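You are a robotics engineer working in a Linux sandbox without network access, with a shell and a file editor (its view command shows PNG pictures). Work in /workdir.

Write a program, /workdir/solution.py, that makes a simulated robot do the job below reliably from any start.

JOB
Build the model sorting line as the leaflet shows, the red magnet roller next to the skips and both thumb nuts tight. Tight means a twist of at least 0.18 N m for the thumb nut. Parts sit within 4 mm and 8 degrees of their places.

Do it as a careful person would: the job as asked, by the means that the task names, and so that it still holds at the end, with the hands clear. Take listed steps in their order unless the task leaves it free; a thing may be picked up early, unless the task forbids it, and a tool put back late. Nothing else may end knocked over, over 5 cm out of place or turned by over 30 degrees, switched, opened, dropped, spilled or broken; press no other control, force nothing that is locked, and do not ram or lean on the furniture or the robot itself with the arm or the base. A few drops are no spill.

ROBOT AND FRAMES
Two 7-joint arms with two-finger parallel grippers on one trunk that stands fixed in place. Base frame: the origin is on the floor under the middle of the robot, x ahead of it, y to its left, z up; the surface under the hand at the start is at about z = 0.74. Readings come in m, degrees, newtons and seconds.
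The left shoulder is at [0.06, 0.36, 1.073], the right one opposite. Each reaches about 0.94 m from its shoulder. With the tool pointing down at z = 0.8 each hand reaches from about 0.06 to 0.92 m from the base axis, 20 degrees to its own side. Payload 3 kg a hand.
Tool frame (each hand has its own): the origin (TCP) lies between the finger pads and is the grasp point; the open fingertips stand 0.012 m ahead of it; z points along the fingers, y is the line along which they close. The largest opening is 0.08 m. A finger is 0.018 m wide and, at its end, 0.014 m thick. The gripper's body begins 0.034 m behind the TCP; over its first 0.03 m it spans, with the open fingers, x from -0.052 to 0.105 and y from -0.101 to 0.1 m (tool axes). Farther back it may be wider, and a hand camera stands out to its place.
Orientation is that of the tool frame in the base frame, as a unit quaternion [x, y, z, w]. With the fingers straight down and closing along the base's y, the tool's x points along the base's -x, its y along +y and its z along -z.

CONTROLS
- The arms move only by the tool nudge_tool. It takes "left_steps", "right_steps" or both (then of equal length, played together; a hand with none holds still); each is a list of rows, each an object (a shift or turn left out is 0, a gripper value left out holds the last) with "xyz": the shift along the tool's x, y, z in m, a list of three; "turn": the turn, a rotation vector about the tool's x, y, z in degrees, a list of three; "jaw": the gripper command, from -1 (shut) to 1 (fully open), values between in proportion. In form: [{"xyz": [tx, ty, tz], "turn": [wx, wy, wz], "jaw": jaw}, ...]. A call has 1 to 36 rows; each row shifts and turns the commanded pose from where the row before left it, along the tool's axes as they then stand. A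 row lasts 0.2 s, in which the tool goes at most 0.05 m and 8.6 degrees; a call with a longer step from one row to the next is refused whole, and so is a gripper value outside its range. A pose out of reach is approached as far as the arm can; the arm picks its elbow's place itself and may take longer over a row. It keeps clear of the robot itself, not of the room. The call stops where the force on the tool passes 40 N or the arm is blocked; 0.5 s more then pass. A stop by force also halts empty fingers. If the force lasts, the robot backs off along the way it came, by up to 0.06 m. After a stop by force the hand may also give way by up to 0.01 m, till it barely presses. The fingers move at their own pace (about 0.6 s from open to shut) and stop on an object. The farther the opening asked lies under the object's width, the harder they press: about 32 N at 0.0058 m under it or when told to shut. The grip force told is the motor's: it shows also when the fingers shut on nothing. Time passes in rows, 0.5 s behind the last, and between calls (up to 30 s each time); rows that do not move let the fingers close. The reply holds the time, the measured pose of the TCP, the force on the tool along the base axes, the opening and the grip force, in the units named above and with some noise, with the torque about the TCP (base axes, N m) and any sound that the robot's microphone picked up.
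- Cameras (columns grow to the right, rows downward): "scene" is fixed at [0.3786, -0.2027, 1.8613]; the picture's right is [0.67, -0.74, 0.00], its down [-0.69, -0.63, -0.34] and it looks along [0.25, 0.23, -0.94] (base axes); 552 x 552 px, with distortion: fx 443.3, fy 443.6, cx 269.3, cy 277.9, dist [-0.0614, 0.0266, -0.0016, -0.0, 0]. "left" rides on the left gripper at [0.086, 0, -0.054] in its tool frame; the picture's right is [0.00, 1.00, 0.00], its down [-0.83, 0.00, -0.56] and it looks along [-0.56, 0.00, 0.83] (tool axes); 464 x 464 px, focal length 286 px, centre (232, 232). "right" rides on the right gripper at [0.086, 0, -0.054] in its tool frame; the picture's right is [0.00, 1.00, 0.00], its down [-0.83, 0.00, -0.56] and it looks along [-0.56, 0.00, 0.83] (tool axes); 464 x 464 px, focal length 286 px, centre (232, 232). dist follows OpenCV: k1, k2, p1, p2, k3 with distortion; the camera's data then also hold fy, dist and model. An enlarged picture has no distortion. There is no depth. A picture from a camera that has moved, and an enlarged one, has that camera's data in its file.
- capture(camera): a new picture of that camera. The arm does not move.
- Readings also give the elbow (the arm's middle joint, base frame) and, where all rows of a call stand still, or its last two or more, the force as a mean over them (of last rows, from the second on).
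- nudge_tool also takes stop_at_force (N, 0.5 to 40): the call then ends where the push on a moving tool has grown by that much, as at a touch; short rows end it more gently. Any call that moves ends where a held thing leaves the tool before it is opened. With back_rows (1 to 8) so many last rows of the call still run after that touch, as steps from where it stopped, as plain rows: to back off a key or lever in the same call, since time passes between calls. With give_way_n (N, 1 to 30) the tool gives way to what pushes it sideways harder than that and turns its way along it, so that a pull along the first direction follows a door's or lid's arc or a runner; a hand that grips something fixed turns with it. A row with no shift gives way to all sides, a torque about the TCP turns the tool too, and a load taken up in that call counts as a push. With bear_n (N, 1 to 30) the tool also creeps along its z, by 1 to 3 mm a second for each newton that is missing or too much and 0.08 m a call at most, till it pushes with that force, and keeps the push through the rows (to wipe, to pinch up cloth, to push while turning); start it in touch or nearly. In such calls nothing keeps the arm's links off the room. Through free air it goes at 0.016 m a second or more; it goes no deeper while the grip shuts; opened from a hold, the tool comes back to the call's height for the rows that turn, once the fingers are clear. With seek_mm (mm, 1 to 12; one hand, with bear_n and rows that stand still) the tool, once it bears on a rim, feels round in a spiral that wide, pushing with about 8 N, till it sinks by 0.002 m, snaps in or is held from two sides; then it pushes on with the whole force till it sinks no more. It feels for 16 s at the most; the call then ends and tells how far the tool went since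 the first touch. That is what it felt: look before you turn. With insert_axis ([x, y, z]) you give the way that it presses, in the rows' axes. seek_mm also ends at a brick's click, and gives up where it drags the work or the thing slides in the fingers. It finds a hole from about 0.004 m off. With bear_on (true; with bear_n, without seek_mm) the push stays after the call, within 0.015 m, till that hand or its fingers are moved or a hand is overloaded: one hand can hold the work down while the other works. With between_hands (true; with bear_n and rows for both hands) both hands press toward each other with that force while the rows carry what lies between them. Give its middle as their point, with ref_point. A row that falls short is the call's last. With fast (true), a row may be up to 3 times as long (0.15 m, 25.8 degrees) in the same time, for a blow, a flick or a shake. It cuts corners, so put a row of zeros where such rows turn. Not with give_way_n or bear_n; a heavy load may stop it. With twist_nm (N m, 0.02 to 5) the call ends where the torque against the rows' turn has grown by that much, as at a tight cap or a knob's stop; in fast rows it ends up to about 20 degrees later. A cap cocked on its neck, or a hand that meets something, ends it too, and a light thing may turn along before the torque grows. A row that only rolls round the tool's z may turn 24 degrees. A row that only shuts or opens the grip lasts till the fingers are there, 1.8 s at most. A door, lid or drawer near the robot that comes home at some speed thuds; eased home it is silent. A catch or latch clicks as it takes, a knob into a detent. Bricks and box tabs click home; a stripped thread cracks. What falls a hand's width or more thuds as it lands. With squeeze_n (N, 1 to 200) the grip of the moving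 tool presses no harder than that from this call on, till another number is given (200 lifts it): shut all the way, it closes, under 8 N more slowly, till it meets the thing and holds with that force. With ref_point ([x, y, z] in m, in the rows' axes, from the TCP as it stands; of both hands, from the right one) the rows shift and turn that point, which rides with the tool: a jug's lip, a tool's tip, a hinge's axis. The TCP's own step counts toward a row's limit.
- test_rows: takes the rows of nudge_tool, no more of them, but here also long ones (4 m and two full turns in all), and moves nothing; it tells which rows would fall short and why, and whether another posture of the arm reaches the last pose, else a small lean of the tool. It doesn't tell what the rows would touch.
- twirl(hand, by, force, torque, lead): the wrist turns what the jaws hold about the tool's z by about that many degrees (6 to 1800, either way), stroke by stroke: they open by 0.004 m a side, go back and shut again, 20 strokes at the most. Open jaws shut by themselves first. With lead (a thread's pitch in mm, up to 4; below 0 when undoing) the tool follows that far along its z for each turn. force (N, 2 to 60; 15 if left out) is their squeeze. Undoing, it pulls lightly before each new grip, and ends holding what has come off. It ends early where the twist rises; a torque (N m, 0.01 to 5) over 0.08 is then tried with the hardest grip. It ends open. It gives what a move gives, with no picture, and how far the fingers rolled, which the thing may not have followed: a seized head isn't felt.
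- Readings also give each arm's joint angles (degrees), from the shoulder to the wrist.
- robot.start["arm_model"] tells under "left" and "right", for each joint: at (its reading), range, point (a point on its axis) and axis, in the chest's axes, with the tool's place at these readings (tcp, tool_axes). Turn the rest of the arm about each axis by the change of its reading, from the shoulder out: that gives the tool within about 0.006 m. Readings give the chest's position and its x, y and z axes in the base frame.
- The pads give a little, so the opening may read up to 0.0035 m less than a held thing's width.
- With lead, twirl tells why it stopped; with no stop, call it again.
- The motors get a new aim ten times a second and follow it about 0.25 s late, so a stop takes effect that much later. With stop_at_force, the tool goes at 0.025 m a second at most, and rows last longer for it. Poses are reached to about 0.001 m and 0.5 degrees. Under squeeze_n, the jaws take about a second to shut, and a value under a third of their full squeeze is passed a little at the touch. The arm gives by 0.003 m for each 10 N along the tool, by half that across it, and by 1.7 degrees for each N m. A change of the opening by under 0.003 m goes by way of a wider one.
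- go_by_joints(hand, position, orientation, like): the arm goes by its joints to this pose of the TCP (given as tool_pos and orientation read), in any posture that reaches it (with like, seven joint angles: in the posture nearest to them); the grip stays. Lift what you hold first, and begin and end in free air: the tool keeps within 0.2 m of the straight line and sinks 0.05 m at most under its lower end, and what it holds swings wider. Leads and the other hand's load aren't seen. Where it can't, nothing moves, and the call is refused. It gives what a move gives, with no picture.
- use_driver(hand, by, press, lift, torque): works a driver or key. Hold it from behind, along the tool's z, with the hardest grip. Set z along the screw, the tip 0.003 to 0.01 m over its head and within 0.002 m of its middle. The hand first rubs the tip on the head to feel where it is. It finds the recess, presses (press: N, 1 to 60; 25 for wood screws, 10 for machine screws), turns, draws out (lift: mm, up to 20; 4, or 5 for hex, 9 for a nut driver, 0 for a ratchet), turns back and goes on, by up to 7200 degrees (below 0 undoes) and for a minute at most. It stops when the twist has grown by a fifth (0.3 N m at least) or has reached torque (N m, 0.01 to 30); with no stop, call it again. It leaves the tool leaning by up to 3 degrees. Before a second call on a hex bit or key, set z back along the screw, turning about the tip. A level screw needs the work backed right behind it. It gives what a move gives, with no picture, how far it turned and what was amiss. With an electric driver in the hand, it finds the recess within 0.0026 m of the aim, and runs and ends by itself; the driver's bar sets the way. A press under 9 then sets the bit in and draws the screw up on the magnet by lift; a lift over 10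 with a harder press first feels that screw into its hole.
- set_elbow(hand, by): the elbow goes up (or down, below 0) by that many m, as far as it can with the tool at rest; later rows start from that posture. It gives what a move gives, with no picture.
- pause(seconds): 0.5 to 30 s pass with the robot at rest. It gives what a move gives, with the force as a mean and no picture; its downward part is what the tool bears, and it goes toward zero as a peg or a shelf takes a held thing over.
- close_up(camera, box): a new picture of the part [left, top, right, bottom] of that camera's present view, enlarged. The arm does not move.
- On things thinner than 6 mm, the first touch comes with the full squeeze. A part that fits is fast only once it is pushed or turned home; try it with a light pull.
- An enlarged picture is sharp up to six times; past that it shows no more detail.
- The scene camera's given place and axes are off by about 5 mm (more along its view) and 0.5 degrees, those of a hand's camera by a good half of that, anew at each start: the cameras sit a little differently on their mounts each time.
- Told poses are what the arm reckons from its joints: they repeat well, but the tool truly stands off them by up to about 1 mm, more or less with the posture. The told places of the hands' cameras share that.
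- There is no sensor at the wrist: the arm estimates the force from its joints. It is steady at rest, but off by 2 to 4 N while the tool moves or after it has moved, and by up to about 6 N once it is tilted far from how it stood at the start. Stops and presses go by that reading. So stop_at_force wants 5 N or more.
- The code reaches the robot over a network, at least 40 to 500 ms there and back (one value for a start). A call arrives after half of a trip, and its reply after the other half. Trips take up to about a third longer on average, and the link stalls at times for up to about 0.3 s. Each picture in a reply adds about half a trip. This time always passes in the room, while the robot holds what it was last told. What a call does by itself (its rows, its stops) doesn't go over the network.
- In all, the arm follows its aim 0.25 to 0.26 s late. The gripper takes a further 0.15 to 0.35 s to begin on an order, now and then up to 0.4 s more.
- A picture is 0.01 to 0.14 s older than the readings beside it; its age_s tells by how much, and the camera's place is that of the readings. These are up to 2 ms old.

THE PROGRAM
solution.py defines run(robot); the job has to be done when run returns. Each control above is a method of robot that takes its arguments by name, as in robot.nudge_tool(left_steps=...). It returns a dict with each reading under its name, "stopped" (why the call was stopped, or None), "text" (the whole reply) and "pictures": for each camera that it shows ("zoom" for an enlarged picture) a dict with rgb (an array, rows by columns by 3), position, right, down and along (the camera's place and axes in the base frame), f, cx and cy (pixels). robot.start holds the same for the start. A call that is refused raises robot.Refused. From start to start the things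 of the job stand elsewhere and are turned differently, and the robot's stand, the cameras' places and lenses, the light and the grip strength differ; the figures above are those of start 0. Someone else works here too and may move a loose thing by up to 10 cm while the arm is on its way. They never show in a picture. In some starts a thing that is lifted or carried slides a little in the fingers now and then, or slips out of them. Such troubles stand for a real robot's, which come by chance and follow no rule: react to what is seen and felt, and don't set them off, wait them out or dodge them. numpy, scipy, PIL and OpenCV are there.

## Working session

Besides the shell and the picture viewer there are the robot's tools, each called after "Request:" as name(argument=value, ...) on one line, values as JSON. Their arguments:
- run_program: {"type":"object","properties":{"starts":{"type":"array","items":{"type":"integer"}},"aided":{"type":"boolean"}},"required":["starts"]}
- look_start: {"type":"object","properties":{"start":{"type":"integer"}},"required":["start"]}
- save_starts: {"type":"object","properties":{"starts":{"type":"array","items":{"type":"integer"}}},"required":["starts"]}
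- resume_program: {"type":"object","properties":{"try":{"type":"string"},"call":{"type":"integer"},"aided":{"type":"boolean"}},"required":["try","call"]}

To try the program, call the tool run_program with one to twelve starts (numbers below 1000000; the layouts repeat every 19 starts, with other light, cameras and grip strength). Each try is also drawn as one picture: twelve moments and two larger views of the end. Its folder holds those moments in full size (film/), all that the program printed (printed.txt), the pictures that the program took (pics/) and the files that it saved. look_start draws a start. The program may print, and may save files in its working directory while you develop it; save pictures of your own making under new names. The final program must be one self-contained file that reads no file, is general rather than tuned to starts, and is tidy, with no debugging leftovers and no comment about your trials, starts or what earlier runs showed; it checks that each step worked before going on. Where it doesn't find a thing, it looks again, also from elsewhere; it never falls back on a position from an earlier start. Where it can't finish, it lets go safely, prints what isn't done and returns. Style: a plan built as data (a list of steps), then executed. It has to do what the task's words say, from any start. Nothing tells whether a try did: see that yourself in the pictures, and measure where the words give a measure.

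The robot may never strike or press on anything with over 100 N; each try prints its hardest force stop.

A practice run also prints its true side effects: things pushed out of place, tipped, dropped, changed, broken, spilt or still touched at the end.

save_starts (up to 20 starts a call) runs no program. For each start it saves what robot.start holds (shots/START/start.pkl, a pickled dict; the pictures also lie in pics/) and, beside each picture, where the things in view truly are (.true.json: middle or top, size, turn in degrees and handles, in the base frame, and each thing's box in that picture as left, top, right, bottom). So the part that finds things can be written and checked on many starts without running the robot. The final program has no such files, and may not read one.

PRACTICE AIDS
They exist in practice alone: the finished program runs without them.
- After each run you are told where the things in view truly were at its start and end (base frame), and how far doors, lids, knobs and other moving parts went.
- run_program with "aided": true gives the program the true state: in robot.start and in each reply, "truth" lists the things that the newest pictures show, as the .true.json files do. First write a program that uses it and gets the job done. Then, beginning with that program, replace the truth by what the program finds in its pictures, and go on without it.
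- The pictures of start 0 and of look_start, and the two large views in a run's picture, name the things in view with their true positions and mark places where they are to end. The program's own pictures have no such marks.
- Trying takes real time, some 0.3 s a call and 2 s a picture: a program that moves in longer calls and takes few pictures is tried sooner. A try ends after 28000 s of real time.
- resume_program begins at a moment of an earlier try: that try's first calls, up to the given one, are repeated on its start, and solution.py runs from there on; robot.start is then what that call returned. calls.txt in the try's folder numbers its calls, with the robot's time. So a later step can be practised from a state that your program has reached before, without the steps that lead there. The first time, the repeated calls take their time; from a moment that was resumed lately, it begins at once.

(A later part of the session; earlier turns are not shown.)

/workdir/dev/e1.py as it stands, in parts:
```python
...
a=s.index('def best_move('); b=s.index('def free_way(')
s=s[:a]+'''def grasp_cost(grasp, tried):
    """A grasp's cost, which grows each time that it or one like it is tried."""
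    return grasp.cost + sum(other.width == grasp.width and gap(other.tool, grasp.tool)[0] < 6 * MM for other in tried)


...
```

Request:
run_program(starts=[250,252,255,257,259,261,263,265,267,270,272,275])

```text
start 250: the program ran to its end; ended at 1050 s after 434 calls; force stops 0; side effects: none; picture: runs/044_start250/film.png
truly, at the start (base frame, m): side frame middle [0.722, 0.325, 0.779], turned -90.0 degrees; pillar middle [0.765, -0.26, 0.79], turned -90.0 degrees; green skip middle [0.721, -0.109, 0.768], turned -155.0 degrees; side frame middle [0.778, 0.325, 0.779], turned -90.0 degrees; pillar middle [0.765, -0.32, 0.79], turned -90.0 degrees; yellow skip middle [0.662, -0.206, 0.768], turned 50.0 degrees; roller middle [0.625, 0.404, 0.762], turned -90.0 degrees; roller middle [0.625, 0.324, 0.762], turned -90.0 degrees; roller middle [0.625, 0.284, 0.762], turned -90.0 degrees; roller middle [0.625, 0.244, 0.762], turned -90.0 degrees; magnet roller middle [0.625, 0.364, 0.762], turned -90.0 degrees; feed chute middle [0.761, -0.387, 0.79], turned -98.0 degrees; camera bridge middle [0.496, -0.203, 0.757], turned 150.0 degrees; thumb nut middle [0.6, -0.185, 0.756], turned -90.0 degrees; thumb nut middle [0.6, -0.255, 0.756], turned -90.0 degrees; red napkin middle [0.634, -0.5, 0.752], its own corners [[0.665, -0.527, 0.741], [0.621, -0.574, 0.761], [0.582, -0.536, 0.752], [0.709, -0.42, 0.741]], 33% lying open
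truly, at the end (base frame, m): side frame middle [0.567, 0.038, 0.782], turned -90.0 degrees; pillar middle [0.545, 0.056, 0.806], turned -83.0 degrees; green skip middle [0.569, -0.094, 0.774], turned -90.0 degrees; side frame middle [0.635, 0.038, 0.782], turned -90.0 degrees; pillar middle [0.657, 0.057, 0.806], turned -66.0 degrees; yellow skip middle [0.634, -0.094, 0.774], turned 90.0 degrees; roller middle [0.6, 0.002, 0.802], turned -90.0 degrees; roller middle [0.6, 0.11, 0.802], turned -90.0 degrees; roller middle [0.601, 0.074, 0.802], turned -90.0 degrees; roller middle [0.601, 0.038, 0.802], turned -90.0 degrees; magnet roller middle [0.601, -0.034, 0.802], turned -90.0 degrees; feed chute middle [0.6, 0.159, 0.804], turned -90.0 degrees; camera bridge middle [0.601, 0.056, 0.859], turned 90.0 degrees; thumb nut middle [0.544, 0.056, 0.865], turned -97.0 degrees; thumb nut middle [0.656, 0.057, 0.865], turned -130.0 degrees; orange t-shirt middle [0.604, 0.607, 0.77], its own corners (two of the hem, then the upper outer ends) [[0.636, 0.618, 0.748], [0.61, 0.625, 0.741], [0.546, 0.693, 0.741], [0.631, 0.507, 0.742]], the middle of its top edge [0.56, 0.59, 0.742], 22% lying open
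Setback: the thumb nut is not where it was

start 252: the program ran to its end; ended at 1031 s after 444 calls; force stops 0; side effects: none; picture: runs/044_start252/film.png
truly, at the start (base frame, m): side frame middle [0.722, 0.275, 0.779], turned -90.0 degrees; pillar middle [0.765, -0.31, 0.79], turned -90.0 degrees; green skip middle [0.68, -0.235, 0.768], turned -90.0 degrees; side frame middle [0.778, 0.275, 0.779], turned -90.0 degrees; pillar middle [0.765, -0.37, 0.79], turned -90.0 degrees; yellow skip middle [0.68, -0.31, 0.768], turned -90.0 degrees; roller middle [0.625, 0.355, 0.762], turned -90.0 degrees; roller middle [0.625, 0.275, 0.762], turned -90.0 degrees; roller middle [0.625, 0.235, 0.762], turned -90.0 degrees; roller middle [0.625, 0.195, 0.762], turned -90.0 degrees; magnet roller middle [0.625, 0.315, 0.762], turned -90.0 degrees; feed chute middle [0.842, -0.31, 0.79], turned -171.0 degrees; camera bridge middle [0.645, -0.377, 0.767], turned -90.0 degrees; thumb nut middle [0.543, -0.225, 0.756], turned -151.0 degrees; thumb nut middle [0.541, -0.288, 0.756], turned -35.0 degrees; sorting line base middle [0.6, -0.017, 0.809], turned -90.0 degrees
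truly, at the end (base frame, m): side frame middle [0.565, -0.011, 0.782], turned -90.0 degrees; pillar middle [0.544, 0.007, 0.806], turned -97.0 degrees; green skip middle [0.567, -0.144, 0.774], turned -90.0 degrees; side frame middle [0.633, -0.011, 0.782], turned -90.0 degrees; pillar middle [0.655, 0.007, 0.806], turned -67.0 degrees; yellow skip middle [0.632, -0.143, 0.774], turned -89.0 degrees; roller middle [0.6, -0.048, 0.802], turned -90.0 degrees; roller middle [0.599, 0.061, 0.802], turned -90.0 degrees; roller middle [0.6, 0.024, 0.802], turned -90.0 degrees; roller middle [0.6, -0.012, 0.802], turned -90.0 degrees; magnet roller middle [0.599, -0.083, 0.802], turned -90.0 degrees; feed chute middle [0.599, 0.109, 0.804], turned -90.0 degrees; camera bridge middle [0.6, 0.006, 0.859], turned -90.0 degrees; thumb nut middle [0.543, 0.007, 0.865], turned 171.0 degrees; thumb nut middle [0.655, 0.007, 0.865], turned -67.0 degrees; orange t-shirt middle [0.604, 0.557, 0.77], its own corners (two of the hem, then the upper outer ends) [[0.636, 0.568, 0.748], [0.61, 0.575, 0.741], [0.546, 0.643, 0.741], [0.631, 0.457, 0.742]], the middle of its top edge [0.56, 0.54, 0.742], 22% lying open
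Setback: no red magnet roller can be taken as it was seen to lie
Setback: the fingers did not close on the part
Setback: the camera bridge is not where it was

start 255: the program ran to its end; ended at 1005 s after 423 calls; force stops 0; side effects: none; picture: runs/044_start255/film.png
truly, at the start (base frame, m): side frame middle [0.722, 0.325, 0.779], turned -90.0 degrees; pillar middle [0.765, -0.26, 0.79], turned -90.0 degrees; green skip middle [0.68, -0.185, 0.768], turned -90.0 degrees; side frame middle [0.778, 0.325, 0.779], turned -90.0 degrees; pillar middle [0.765, -0.32, 0.79], turned -90.0 degrees; yellow skip middle [0.659, -0.266, 0.768], turned 28.0 degrees; roller middle [0.625, 0.404, 0.762], turned -90.0 degrees; roller middle [0.625, 0.324, 0.762], turned -90.0 degrees; roller middle [0.625, 0.284, 0.762], turned -90.0 degrees; roller middle [0.625, 0.244, 0.762], turned -90.0 degrees; magnet roller middle [0.625, 0.364, 0.762], turned -90.0 degrees; feed chute middle [0.606, -0.166, 0.798], turned -3.0 degrees; camera bridge middle [0.645, -0.327, 0.767], turned -90.0 degrees; thumb nut middle [0.538, -0.17, 0.756], turned -177.0 degrees; thumb nut middle [0.574, -0.228, 0.756], turned -118.0 degrees; orange t-shirt middle [0.604, 0.607, 0.77], its own corners (two of the hem, then the upper outer ends) [[0.636, 0.618, 0.748], [0.61, 0.625, 0.741], [0.546, 0.693, 0.741], [0.631, 0.507, 0.742]], the middle of its top edge [0.56, 0.59, 0.742], 22% lying open
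truly, at the end (base frame, m): side frame middle [0.566, 0.038, 0.782], turned -90.0 degrees; pillar middle [0.545, 0.056, 0.806], turned -84.0 degrees; green skip middle [0.568, -0.094, 0.774], turned -90.0 degrees; side frame middle [0.634, 0.039, 0.782], turned -90.0 degrees; pillar middle [0.657, 0.057, 0.806], turned -84.0 degrees; yellow skip middle [0.633, -0.094, 0.774], turned 90.0 degrees; roller middle [0.6, 0.003, 0.802], turned -89.0 degrees; roller middle [0.6, 0.111, 0.802], turned -90.0 degrees; roller middle [0.6, 0.074, 0.802], turned -90.0 degrees; roller middle [0.601, 0.038, 0.802], turned -90.0 degrees; magnet roller middle [0.601, -0.033, 0.802], turned -91.0 degrees; feed chute middle [0.6, 0.159, 0.804], turned -90.0 degrees; camera bridge middle [0.6, 0.056, 0.859], turned -90.0 degrees; thumb nut middle [0.656, 0.057, 0.865], turned 149.0 degrees; thumb nut middle [0.544, 0.056, 0.865], turned -155.0 degrees; orange t-shirt middle [0.604, 0.607, 0.77], its own corners (two of the hem, then the upper outer ends) [[0.636, 0.618, 0.748], [0.61, 0.625, 0.741], [0.546, 0.693, 0.741], [0.631, 0.507, 0.742]], the middle of its top edge [0.56, 0.59, 0.742], 22% lying open
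Setback: the feed chute was in the way

start 257: the program ran to its end; ended at 1476 s after 625 calls; force stops 0; side effects: none; picture: runs/044_start257/film.png
truly, at the start (base frame, m): side frame middle [0.722, 0.325, 0.779], turned -90.0 degrees; pillar middle [0.765, -0.26, 0.79], turned -90.0 degrees; green skip middle [0.741, -0.082, 0.768], turned -74.0 degrees; side frame middle [0.778, 0.325, 0.779], turned -90.0 degrees; pillar middle [0.765, -0.32, 0.79], turned -90.0 degrees; yellow skip middle [0.667, -0.251, 0.768], turned 95.0 degrees; roller middle [0.625, 0.404, 0.762], turned -90.0 degrees; roller middle [0.625, 0.324, 0.762], turned -90.0 degrees; roller middle [0.625, 0.284, 0.762], turned -90.0 degrees; roller middle [0.625, 0.244, 0.762], turned -90.0 degrees; magnet roller middle [0.625, 0.364, 0.762], turned -90.0 degrees; feed chute middle [0.453, -0.234, 0.764], turned 178.0 degrees; camera bridge middle [0.533, -0.324, 0.763], turned 68.0 degrees; thumb nut middle [0.645, -0.199, 0.756], turned 178.0 degrees; thumb nut middle [0.6, -0.255, 0.756], turned -90.0 degrees; sorting line base middle [0.6, 0.033, 0.809], turned -90.0 degrees
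truly, at the end (base frame, m): side frame middle [0.633, 0.039, 0.782], turned -90.0 degrees; pillar middle [0.656, 0.057, 0.806], turned -81.0 degrees; green skip middle [0.568, -0.094, 0.774], turned 90.0 degrees; side frame middle [0.566, 0.039, 0.782], turned 90.0 degrees; pillar middle [0.544, 0.056, 0.806], turned -65.0 degrees; yellow skip middle [0.633, -0.094, 0.774], turned 90.0 degrees; roller middle [0.6, 0.003, 0.802], turned -90.0 degrees; roller middle [0.599, 0.038, 0.802], turned -90.0 degrees; roller middle [0.599, 0.111, 0.802], turned -90.0 degrees; roller middle [0.6, 0.074, 0.802], turned -90.0 degrees; magnet roller middle [0.6, -0.033, 0.802], turned -90.0 degrees; feed chute middle [0.6, 0.159, 0.804], turned -90.0 degrees; camera bridge middle [0.599, 0.057, 0.859], turned 90.0 degrees; thumb nut middle [0.544, 0.056, 0.865], turned 113.0 degrees; thumb nut middle [0.656, 0.057, 0.865], turned -129.0 degrees; orange t-shirt middle [0.604, 0.607, 0.77], its own corners (two of the hem, then the upper outer ends) [[0.636, 0.618, 0.748], [0.61, 0.625, 0.741], [0.546, 0.693, 0.741], [0.631, 0.507, 0.742]], the middle of its top edge [0.56, 0.59, 0.742], 22% lying open
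Setback: no green skip can be taken as it was seen to lie
Setback: the fingers met something on their way down
Setback: the fingers met something on their way down
Setback: the fingers met something on their way down
Setback: the fingers met something on their way down
Setback: there is no room to take the green skip
Setback: there is no room to take the green skip
Setback: the fingers met something on their way down
Setback: the fingers met something on their way down
Setback: the fingers did not close on the part
Setback: the green skip is not where it was
Setback: no feed chute can be taken as it was seen to lie
Setback: the feed chute could not go in as it was held

start 259: the program ran to its end; ended at 1070 s after 449 calls; force stops 0; side effects: none; picture: runs/044_start259/film.png
truly, at the start (base frame, m): side frame middle [0.722, 0.375, 0.779], turned -90.0 degrees; pillar middle [0.765, -0.21, 0.79], turned -90.0 degrees; green skip middle [0.674, -0.119, 0.768], turned -77.0 degrees; side frame middle [0.778, 0.375, 0.779], turned -90.0 degrees; pillar middle [0.765, -0.27, 0.79], turned -90.0 degrees; yellow skip middle [0.65, -0.239, 0.768], turned -107.0 degrees; roller middle [0.625, 0.455, 0.762], turned -90.0 degrees; roller middle [0.625, 0.375, 0.762], turned -90.0 degrees; roller middle [0.625, 0.335, 0.762], turned -90.0 degrees; roller middle [0.625, 0.295, 0.762], turned -90.0 degrees; magnet roller middle [0.625, 0.415, 0.762], turned -90.0 degrees; feed chute middle [0.739, 0.036, 0.798], turned 25.0 degrees; camera bridge middle [0.664, -0.346, 0.753], turned -85.0 degrees; thumb nut middle [0.526, -0.23, 0.756], turned -153.0 degrees; red napkin middle [0.634, -0.45, 0.752], its own corners [[0.666, -0.476, 0.741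], [0.622, -0.523, 0.761], [0.582, -0.486, 0.752], [0.71, -0.369, 0.741]], 33% lying open; sorting line base middle [0.6, 0.083, 0.809], turned -90.0 degrees
truly, at the end (base frame, m): side frame middle [0.634, 0.089, 0.782], turned 90.0 degrees; pillar middle [0.656, 0.107, 0.806], turned -70.0 degrees; green skip middle [0.568, -0.043, 0.774], turned -90.0 degrees; side frame middle [0.566, 0.089, 0.782], turned 90.0 degrees; pillar middle [0.544, 0.107, 0.806], turned -88.0 degrees; yellow skip middle [0.633, -0.044, 0.774], turned -90.0 degrees; roller middle [0.6, 0.052, 0.802], turned -90.0 degrees; roller middle [0.599, 0.162, 0.802], turned -90.0 degrees; roller middle [0.6, 0.124, 0.802], turned -90.0 degrees; roller middle [0.6, 0.088, 0.802], turned -90.0 degrees; magnet roller middle [0.599, 0.016, 0.802], turned -90.0 degrees; feed chute middle [0.599, 0.209, 0.804], turned -90.0 degrees; camera bridge middle [0.6, 0.107, 0.859], turned -90.0 degrees; thumb nut middle [0.543, 0.107, 0.865], turned 175.0 degrees; thumb nut middle [0.655, 0.107, 0.865], turned 177.0 degrees; orange t-shirt middle [0.604, 0.657, 0.77], its own corners (two of the hem, then the upper outer ends) [[0.636, 0.668, 0.748], [0.61, 0.675, 0.741], [0.545, 0.743, 0.741], [0.631, 0.557, 0.742]], the middle of its top edge [0.56, 0.64, 0.742], 22% lying open
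Setback: the yellow skip is not where it was
Setback: the pillar slipped out of the fingers

start 261: the program ran to its end; ended at 1055 s after 448 calls; force stops 0; side effects: none; picture: runs/044_start261/film.png
truly, at the start (base frame, m): side frame middle [0.722, 0.325, 0.779], turned -90.0 degrees; pillar middle [0.765, -0.26, 0.79], turned -90.0 degrees; green skip middle [0.666, -0.177, 0.768], turned -32.0 degrees; side frame middle [0.778, 0.325, 0.779], turned -90.0 degrees; pillar middle [0.765, -0.32, 0.79], turned -90.0 degrees; yellow skip middle [0.68, -0.26, 0.768], turned -90.0 degrees; roller middle [0.625, 0.405, 0.762], turned -90.0 degrees; roller middle [0.625, 0.325, 0.762], turned -90.0 degrees; roller middle [0.625, 0.285, 0.762], turned -90.0 degrees; roller middle [0.625, 0.245, 0.762], turned -90.0 degrees; magnet roller middle [0.625, 0.365, 0.762], turned -90.0 degrees; feed chute middle [0.75, 0.013, 0.798], turned -132.0 degrees; camera bridge middle [0.816, -0.376, 0.755], turned -81.0 degrees; thumb nut middle [0.562, -0.174, 0.756], turned 175.0 degrees; thumb nut middle [0.523, -0.305, 0.756], turned 140.0 degrees; orange t-shirt middle [0.604, 0.607, 0.77], its own corners (two of the hem, then the upper outer ends) [[0.636, 0.618, 0.748], [0.61, 0.625, 0.741], [0.545, 0.693, 0.741], [0.631, 0.507, 0.742]], the middle of its top edge [0.56, 0.59, 0.742], 22% lying open
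truly, at the end (base frame, m): side frame middle [0.566, 0.039, 0.782], turned -90.0 degrees; pillar middle [0.656, 0.058, 0.806], turned -82.0 degrees; green skip middle [0.567, -0.093, 0.774], turned 89.0 degrees; side frame middle [0.634, 0.039, 0.782], turned -90.0 degrees; pillar middle [0.543, 0.057, 0.806], turned -80.0 degrees; yellow skip middle [0.633, -0.093, 0.774], turned -90.0 degrees; roller middle [0.6, 0.003, 0.802], turned -90.0 degrees; roller middle [0.601, 0.039, 0.802], turned -90.0 degrees; roller middle [0.599, 0.111, 0.802], turned -90.0 degrees; roller middle [0.6, 0.074, 0.802], turned -90.0 degrees; magnet roller middle [0.6, -0.032, 0.802], turned -90.0 degrees; feed chute middle [0.599, 0.159, 0.804], turned -90.0 degrees; camera bridge middle [0.6, 0.057, 0.859], turned -90.0 degrees; thumb nut middle [0.544, 0.057, 0.865], turned 175.0 degrees; thumb nut middle [0.656, 0.058, 0.865], turned 116.0 degrees; orange t-shirt middle [0.604, 0.607, 0.77], its own corners (two of the hem, then the upper outer ends) [[0.636, 0.618, 0.748], [0.61, 0.625, 0.741], [0.545, 0.693, 0.741], [0.631, 0.507, 0.742]], the middle of its top edge [0.56, 0.59, 0.742], 22% lying open
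Setback: the fingers did not close on the part
Setback: the camera bridge is not where it was

start 263: the program ran to its end; ended at 1206 s after 436 calls; force stops 0; side effects: none; picture: runs/044_start263/film.png
truly, at the start (base frame, m): side frame middle [0.772, 0.375, 0.779], turned -90.0 degrees; pillar middle [0.815, -0.21, 0.79], turned -90.0 degrees; green skip middle [0.77, -0.038, 0.768], turned 172.0 degrees; side frame middle [0.828, 0.375, 0.779], turned -90.0 degrees; pillar middle [0.815, -0.27, 0.79], turned -90.0 degrees; yellow skip middle [0.73, -0.21, 0.768], turned -90.0 degrees; roller middle [0.675, 0.454, 0.762], turned -90.0 degrees; roller middle [0.675, 0.374, 0.762], turned -90.0 degrees; roller middle [0.675, 0.334, 0.762], turned -90.0 degrees; roller middle [0.675, 0.294, 0.762], turned -90.0 degrees; magnet roller middle [0.675, 0.414, 0.762], turned -90.0 degrees; feed chute middle [0.882, -0.268, 0.79], turned -109.0 degrees; camera bridge middle [0.717, -0.296, 0.767], turned 70.0 degrees; thumb nut middle [0.618, -0.13, 0.756], turned 149.0 degrees; thumb nut middle [0.669, -0.208, 0.756], turned -90.0 degrees; red napkin middle [0.684, -0.45, 0.752], its own corners [[0.715, -0.477, 0.741], [0.671, -0.524, 0.761], [0.632, -0.486, 0.752], [0.759, -0.37, 0.741]], 33% lying open
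truly, at the end (base frame, m): side frame middle [0.683, 0.089, 0.782], turned -90.0 degrees; pillar middle [0.705, 0.107, 0.806], turned -112.0 degrees; green skip middle [0.617, -0.043, 0.774], turned -90.0 degrees; side frame middle [0.615, 0.089, 0.782], turned -90.0 degrees; pillar middle [0.593, 0.107, 0.806], turned -64.0 degrees; yellow skip middle [0.683, -0.043, 0.774], turned -90.0 degrees; roller middle [0.649, 0.053, 0.802], turned -91.0 degrees; roller middle [0.649, 0.16, 0.802], turned -90.0 degrees; roller middle [0.649, 0.125, 0.802], turned -90.0 degrees; roller middle [0.649, 0.088, 0.802], turned -90.0 degrees; magnet roller middle [0.65, 0.017, 0.802], turned -90.0 degrees; feed chute middle [0.649, 0.209, 0.804], turned -90.0 degrees; camera bridge middle [0.649, 0.107, 0.859], turned 90.0 degrees; thumb nut middle [0.705, 0.107, 0.865], turned 147.0 degrees; thumb nut middle [0.593, 0.107, 0.865], turned -126.0 degrees; orange t-shirt middle [0.654, 0.657, 0.77], its own corners (two of the hem, then the upper outer ends) [[0.686, 0.668, 0.748], [0.66, 0.675, 0.741], [0.596, 0.743, 0.741], [0.681, 0.557, 0.742]], the middle of its top edge [0.61, 0.64, 0.742], 22% lying open
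Setback: there is no room to take the side frame
Setback: no side frame can be taken as it was seen to lie

start 265: the program ran to its end; ended at 1096 s after 459 calls; force stops 0; side effects: none; picture: runs/044_start265/film.png
truly, at the start (base frame, m): side frame middle [0.722, 0.225, 0.779], turned -90.0 degrees; pillar middle [0.765, -0.36, 0.79], turned -90.0 degrees; green skip middle [0.728, -0.184, 0.768], turned -148.0 degrees; side frame middle [0.778, 0.225, 0.779], turned -90.0 degrees; pillar middle [0.765, -0.42, 0.79], turned -90.0 degrees; yellow skip middle [0.68, -0.36, 0.768], turned -90.0 degrees; roller middle [0.625, 0.304, 0.762], turned -90.0 degrees; roller middle [0.625, 0.224, 0.762], turned -90.0 degrees; roller middle [0.625, 0.184, 0.762], turned -90.0 degrees; roller middle [0.625, 0.144, 0.762], turned -90.0 degrees; magnet roller middle [0.625, 0.264, 0.762], turned -90.0 degrees; feed chute middle [0.645, -0.282, 0.798], turned -56.0 degrees; camera bridge middle [0.547, -0.479, 0.755], turned -96.0 degrees; thumb nut middle [0.561, -0.292, 0.756], turned -76.0 degrees; thumb nut middle [0.6, -0.355, 0.756], turned -90.0 degrees; sorting line base middle [0.6, -0.067, 0.809], turned -90.0 degrees
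truly, at the end (base frame, m): side frame middle [0.633, -0.061, 0.782], turned -90.0 degrees; pillar middle [0.655, -0.044, 0.806], turned -67.0 degrees; green skip middle [0.566, -0.193, 0.774], turned 90.0 degrees; side frame middle [0.565, -0.062, 0.782], turned -90.0 degrees; pillar middle [0.543, -0.044, 0.806], turned -64.0 degrees; yellow skip middle [0.632, -0.193, 0.774], turned -90.0 degrees; roller middle [0.598, -0.098, 0.802], turned -90.0 degrees; roller middle [0.599, 0.011, 0.802], turned -90.0 degrees; roller middle [0.599, -0.026, 0.802], turned -90.0 degrees; roller middle [0.599, -0.062, 0.802], turned -90.0 degrees; magnet roller middle [0.599, -0.134, 0.802], turned -89.0 degrees; feed chute middle [0.599, 0.059, 0.804], turned -90.0 degrees; camera bridge middle [0.599, -0.044, 0.859], turned -90.0 degrees; thumb nut middle [0.543, -0.044, 0.865], turned -125.0 degrees; thumb nut middle [0.655, -0.044, 0.865], turned -124.0 degrees; orange t-shirt middle [0.604, 0.507, 0.77], its own corners (two of the hem, then the upper outer ends) [[0.636, 0.518, 0.748], [0.61, 0.525, 0.741], [0.546, 0.593, 0.741], [0.631, 0.407, 0.742]], the middle of its top edge [0.56, 0.49, 0.742], 22% lying open
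Setback: the side frame slipped out of the fingers
Setback: the pillar was in the way

start 267: the program ran to its end; ended at 1157 s after 437 calls; force stops 0; side effects: none; picture: runs/044_start267/film.png
truly, at the start (base frame, m): side frame middle [0.722, 0.375, 0.779], turned -90.0 degrees; pillar middle [0.765, -0.21, 0.79], turned -90.0 degrees; green skip middle [0.68, -0.135, 0.768], turned -90.0 degrees; side frame middle [0.778, 0.375, 0.779], turned -90.0 degrees; pillar middle [0.765, -0.27, 0.79], turned -90.0 degrees; yellow skip middle [0.68, -0.21, 0.768], turned -90.0 degrees; roller middle [0.625, 0.455, 0.762], turned -90.0 degrees; roller middle [0.625, 0.375, 0.762], turned -90.0 degrees; roller middle [0.625, 0.335, 0.762], turned -90.0 degrees; roller middle [0.625, 0.295, 0.762], turned -90.0 degrees; magnet roller middle [0.625, 0.415, 0.762], turned -90.0 degrees; feed chute middle [0.602, -0.136, 0.798], turned 70.0 degrees; camera bridge middle [0.832, -0.294, 0.755], turned -173.0 degrees; thumb nut middle [0.513, -0.178, 0.756], turned -88.0 degrees; thumb nut middle [0.61, -0.237, 0.756], turned 32.0 degrees; orange t-shirt middle [0.604, 0.657, 0.77], its own corners (two of the hem, then the upper outer ends) [[0.636, 0.668, 0.748], [0.61, 0.675, 0.741], [0.545, 0.743, 0.741], [0.631, 0.557, 0.742]], the middle of its top edge [0.56, 0.64, 0.742], 22% lying open
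truly, at the end (base frame, m): side frame middle [0.634, 0.089, 0.782], turned -90.0 degrees; pillar middle [0.656, 0.107, 0.806], turned -49.0 degrees; green skip middle [0.568, -0.043, 0.774], turned -90.0 degrees; side frame middle [0.566, 0.089, 0.782], turned 90.0 degrees; pillar middle [0.543, 0.107, 0.806], turned -86.0 degrees; yellow skip middle [0.633, -0.043, 0.774], turned 90.0 degrees; roller middle [0.6, 0.053, 0.802], turned -89.0 degrees; roller middle [0.6, 0.161, 0.802], turned -90.0 degrees; roller middle [0.6, 0.124, 0.802], turned -90.0 degrees; roller middle [0.6, 0.088, 0.802], turned -90.0 degrees; magnet roller middle [0.601, 0.017, 0.802], turned -90.0 degrees; feed chute middle [0.599, 0.21, 0.804], turned -90.0 degrees; camera bridge middle [0.599, 0.107, 0.859], turned 90.0 degrees; thumb nut middle [0.655, 0.107, 0.865], turned -134.0 degrees; thumb nut middle [0.543, 0.107, 0.865], turned -4.0 degrees; orange t-shirt middle [0.604, 0.657, 0.77], its own corners (two of the hem, then the upper outer ends) [[0.636, 0.668, 0.748], [0.61, 0.675, 0.741], [0.545, 0.743, 0.741], [0.631, 0.557, 0.742]], the middle of its top edge [0.56, 0.64, 0.742], 22% lying open
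Setback: the feed chute was in the way

start 270: the program ran to its end; ended at 1092 s after 449 calls; force stops 0; side effects: none; picture: runs/044_start270/film.png
truly, at the start (base frame, m): side frame middle [0.772, 0.275, 0.779], turned -90.0 degrees; pillar middle [0.815, -0.31, 0.79], turned -90.0 degrees; green skip middle [0.73, -0.235, 0.768], turned -90.0 degrees; side frame middle [0.828, 0.275, 0.779], turned -90.0 degrees; pillar middle [0.815, -0.37, 0.79], turned -90.0 degrees; yellow skip middle [0.75, -0.328, 0.768], turned -95.0 degrees; roller middle [0.675, 0.355, 0.762], turned -90.0 degrees; roller middle [0.675, 0.275, 0.762], turned -90.0 degrees; roller middle [0.675, 0.235, 0.762], turned -90.0 degrees; roller middle [0.675, 0.195, 0.762], turned -90.0 degrees; magnet roller middle [0.675, 0.315, 0.762], turned -90.0 degrees; feed chute middle [0.83, -0.12, 0.798], turned -78.0 degrees; camera bridge middle [0.593, -0.336, 0.763], turned 13.0 degrees; thumb nut middle [0.65, -0.235, 0.756], turned -90.0 degrees; thumb nut middle [0.65, -0.305, 0.756], turned -90.0 degrees; sorting line base middle [0.65, -0.017, 0.809], turned -90.0 degrees
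truly, at the end (base frame, m): side frame middle [0.683, -0.011, 0.782], turned -90.0 degrees; pillar middle [0.593, 0.007, 0.806], turned -91.0 degrees; green skip middle [0.616, -0.142, 0.774], turned -90.0 degrees; side frame middle [0.615, -0.011, 0.782], turned 90.0 degrees; pillar middle [0.705, 0.007, 0.806], turned -72.0 degrees; yellow skip middle [0.682, -0.143, 0.774], turned -90.0 degrees; roller middle [0.649, -0.047, 0.802], turned -90.0 degrees; roller middle [0.65, 0.061, 0.802], turned -90.0 degrees; roller middle [0.649, 0.025, 0.802], turned -90.0 degrees; roller middle [0.65, -0.012, 0.802], turned -90.0 degrees; magnet roller middle [0.649, -0.082, 0.802], turned -90.0 degrees; feed chute middle [0.649, 0.11, 0.804], turned -90.0 degrees; camera bridge middle [0.649, 0.006, 0.859], turned 90.0 degrees; thumb nut middle [0.593, 0.007, 0.865], turned -153.0 degrees; thumb nut middle [0.705, 0.007, 0.865], turned -123.0 degrees; orange t-shirt middle [0.654, 0.557, 0.77], its own corners (two of the hem, then the upper outer ends) [[0.686, 0.568, 0.748], [0.66, 0.575, 0.741], [0.596, 0.643, 0.741], [0.681, 0.457, 0.742]], the middle of its top edge [0.61, 0.54, 0.742], 22% lying open
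Setback: no red magnet roller can be taken as it was seen to lie
Setback: the yellow skip slipped out of the fingers

start 272: the program ran to its end; ended at 1039 s after 419 calls; force stops 0; side effects: none; picture: runs/044_start272/film.png
truly, at the start (base frame, m): side frame middle [0.722, 0.225, 0.779], turned -90.0 degrees; pillar middle [0.765, -0.36, 0.79], turned -90.0 degrees; green skip middle [0.68, -0.285, 0.768], turned -90.0 degrees; side frame middle [0.778, 0.225, 0.779], turned -90.0 degrees; pillar middle [0.765, -0.42, 0.79], turned -90.0 degrees; yellow skip middle [0.641, -0.366, 0.768], turned 10.0 degrees; roller middle [0.625, 0.305, 0.762], turned -90.0 degrees; roller middle [0.625, 0.225, 0.762], turned -90.0 degrees; roller middle [0.625, 0.185, 0.762], turned -90.0 degrees; roller middle [0.625, 0.145, 0.762], turned -90.0 degrees; magnet roller middle [0.625, 0.265, 0.762], turned -90.0 degrees; feed chute middle [0.835, -0.445, 0.79], turned 6.0 degrees; camera bridge middle [0.645, -0.427, 0.767], turned -90.0 degrees; thumb nut middle [0.546, -0.336, 0.756], turned -14.0 degrees; thumb nut middle [0.524, -0.396, 0.756], turned -20.0 degrees; sorting line base middle [0.6, -0.067, 0.809], turned -90.0 degrees
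truly, at the end (base frame, m): side frame middle [0.565, -0.062, 0.782], turned -90.0 degrees; pillar middle [0.543, -0.043, 0.806], turned -74.0 degrees; green skip middle [0.567, -0.194, 0.774], turned -90.0 degrees; side frame middle [0.633, -0.062, 0.782], turned -90.0 degrees; pillar middle [0.655, -0.044, 0.806], turned -72.0 degrees; yellow skip middle [0.633, -0.194, 0.774], turned 90.0 degrees; roller middle [0.598, -0.098, 0.802], turned -90.0 degrees; roller middle [0.599, 0.011, 0.802], turned -90.0 degrees; roller middle [0.6, -0.026, 0.802], turned -90.0 degrees; roller middle [0.599, -0.062, 0.802], turned -90.0 degrees; magnet roller middle [0.599, -0.134, 0.802], turned -90.0 degrees; feed chute middle [0.599, 0.059, 0.804], turned -90.0 degrees; camera bridge middle [0.599, -0.043, 0.859], turned -90.0 degrees; thumb nut middle [0.543, -0.044, 0.865], turned -43.0 degrees; thumb nut middle [0.655, -0.044, 0.865], turned -39.0 degrees; orange t-shirt middle [0.604, 0.507, 0.77], its own corners (two of the hem, then the upper outer ends) [[0.636, 0.518, 0.748], [0.61, 0.525, 0.741], [0.546, 0.593, 0.741], [0.631, 0.407, 0.742]], the middle of its top edge [0.56, 0.49, 0.742], 22% lying open

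start 275: the program ran to its end; ended at 1024 s after 431 calls; force stops 1, the hardest at 40 N; side effects: none; picture: runs/044_start275/film.png
truly, at the start (base frame, m): side frame middle [0.772, 0.325, 0.779], turned -90.0 degrees; pillar middle [0.815, -0.26, 0.79], turned -90.0 degrees; green skip middle [0.712, -0.186, 0.768], turned -112.0 degrees; side frame middle [0.828, 0.325, 0.779], turned -90.0 degrees; pillar middle [0.815, -0.32, 0.79], turned -90.0 degrees; yellow skip middle [0.73, -0.26, 0.768], turned -90.0 degrees; roller middle [0.675, 0.404, 0.762], turned -90.0 degrees; roller middle [0.675, 0.324, 0.762], turned -90.0 degrees; roller middle [0.675, 0.284, 0.762], turned -90.0 degrees; roller middle [0.675, 0.244, 0.762], turned -90.0 degrees; magnet roller middle [0.675, 0.364, 0.762], turned -90.0 degrees; feed chute middle [0.903, -0.263, 0.79], turned 121.0 degrees; camera bridge middle [0.695, -0.327, 0.767], turned -90.0 degrees; thumb nut middle [0.585, -0.156, 0.756], turned 61.0 degrees; thumb nut middle [0.574, -0.212, 0.756], turned 159.0 degrees; sorting line base middle [0.65, 0.033, 0.809], turned -90.0 degrees
truly, at the end (base frame, m): side frame middle [0.616, 0.039, 0.782], turned -90.0 degrees; pillar middle [0.593, 0.057, 0.806], turned -81.0 degrees; green skip middle [0.617, -0.093, 0.774], turned -90.0 degrees; side frame middle [0.684, 0.039, 0.782], turned -90.0 degrees; pillar middle [0.705, 0.056, 0.806], turned -62.0 degrees; yellow skip middle [0.683, -0.094, 0.774], turned -90.0 degrees; roller middle [0.65, 0.003, 0.802], turned -90.0 degrees; roller middle [0.649, 0.111, 0.802], turned -90.0 degrees; roller middle [0.651, 0.075, 0.802], turned -90.0 degrees; roller middle [0.649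, 0.039, 0.802], turned -90.0 degrees; magnet roller middle [0.65, -0.032, 0.802], turned -90.0 degrees; feed chute middle [0.649, 0.159, 0.804], turned -90.0 degrees; camera bridge middle [0.649, 0.057, 0.859], turned -90.0 degrees; thumb nut middle [0.593, 0.057, 0.865], turned -5.0 degrees; thumb nut middle [0.705, 0.057, 0.865], turned 117.0 degrees; orange t-shirt middle [0.654, 0.607, 0.77], its own corners (two of the hem, then the upper outer ends) [[0.686, 0.618, 0.748], [0.66, 0.625, 0.741], [0.596, 0.693, 0.741], [0.681, 0.507, 0.742]], the middle of its top edge [0.61, 0.59, 0.742], 22% lying open
```

```bash
cd /workdir && cmp solution.py work/final_044.py && for d in runs/044_*; do echo "== $d"; cat $d/printed.txt | cut -c1-200 | head -20; done; ls runs/044_start275 runs/044_start275/film; grep -n -i -E "stop|force" runs/044_start275/calls.txt | grep -i -v stop_at | head -20
```

```text
== runs/044_start250
Setback: the thumb nut is not where it was
== runs/044_start252
Setback: no red magnet roller can be taken as it was seen to lie
Setback: the fingers did not close on the part
Setback: the camera bridge is not where it was
== runs/044_start255
Setback: the feed chute was in the way
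== runs/044_start257
Setback: no green skip can be taken as it was seen to lie
Setback: the fingers met something on their way down
Setback: the fingers met something on their way down
Setback: the fingers met something on their way down
Setback: the fingers met something on their way down
Setback: there is no room to take the green skip
Setback: there is no room to take the green skip
Setback: the fingers met something on their way down
Setback: the fingers met something on their way down
Setback: the fingers did not close on the part
Setback: the green skip is not where it was
Setback: no feed chute can be taken as it was seen to lie
Setback: the feed chute could not go in as it was held
== runs/044_start259
Setback: the yellow skip is not where it was
Setback: the pillar slipped out of the fingers
== runs/044_start261
Setback: the fingers did not close on the part
Setback: the camera bridge is not where it was
== runs/044_start263
Setback: there is no room to take the side frame
Setback: no side frame can be taken as it was seen to lie
== runs/044_start265
Setback: the side frame slipped out of the fingers
Setback: the pillar was in the way
== runs/044_start267
Setback: the feed chute was in the way
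== runs/044_start270
Setback: no red magnet roller can be taken as it was seen to lie
Setback: the yellow skip slipped out of the fingers
== runs/044_start272
== runs/044_start275
runs/044_start275:
calls.txt
film
film.png
pics
printed.txt
solution.py

runs/044_start275/film:
00_0s.png
01_37s.png
02_70s.png
03_97s.png
04_141s.png
05_208s.png
06_292s.png
07_401s.png
08_560s.png
09_693s.png
10_896s.png
11_1024s.png
```

```bash
cd /workdir && cat dev/mj.py; head -5 runs/044_start275/calls.txt | cut -c1-300; grep -c . runs/044_start275/calls.txt; grep -n -i "40" runs/044_start275/calls.txt | grep -i -E "stopp|passed" | cut -c1-300 | head
```

```text
import sys,cv2,numpy as np,os
cols=int(sys.argv[1]); sc=float(sys.argv[2]); ims=[]
for f in [f for f in sys.argv[3:] if f[-3:] in ('jpg','png')]:
    im=cv2.imread(f); im=cv2.resize(im,None,fx=sc,fy=sc,interpolation=cv2.INTER_AREA if sc<1 else cv2.INTER_CUBIC)
    cv2.putText(im,os.path.basename(f)[:-4],(2,12),0,.45,(255,0,0),1); ims.append(im)
while len(ims)%cols: ims.append(np.zeros_like(ims[0]))
cv2.imwrite('/workdir/work/a.png',np.vstack([np.hstack(ims[i:i+cols]) for i in range(0,len(ims),cols)]))
1 3.2 s nudge_tool
2 5.5 s nudge_tool
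3 5.6 s capture
4 6.6 s close_up
5 6.7 s close_up
431
```

```bash
cd /workdir && python3 dev/mj.py 4 0.7 $(for d in runs/044_*; do ls $d/film/11_*; done) && python3 -c "
import cv2;print(cv2.imread('work/a.png').shape)"; cp work/a.png work/end044.png; grep -v -E "nudge_tool$|capture$|close_up$" runs/044_start275/calls.txt | head -40
```

```text
(840, 1792, 3)
15 20.5 s pause
403 693.1 s twirl
404 759.7 s twirl
405 798.1 s twirl
406 810.7 s twirl
422 895.7 s twirl
423 962.7 s twirl
424 1000.8 s twirl
425 1013.7 s twirl
```

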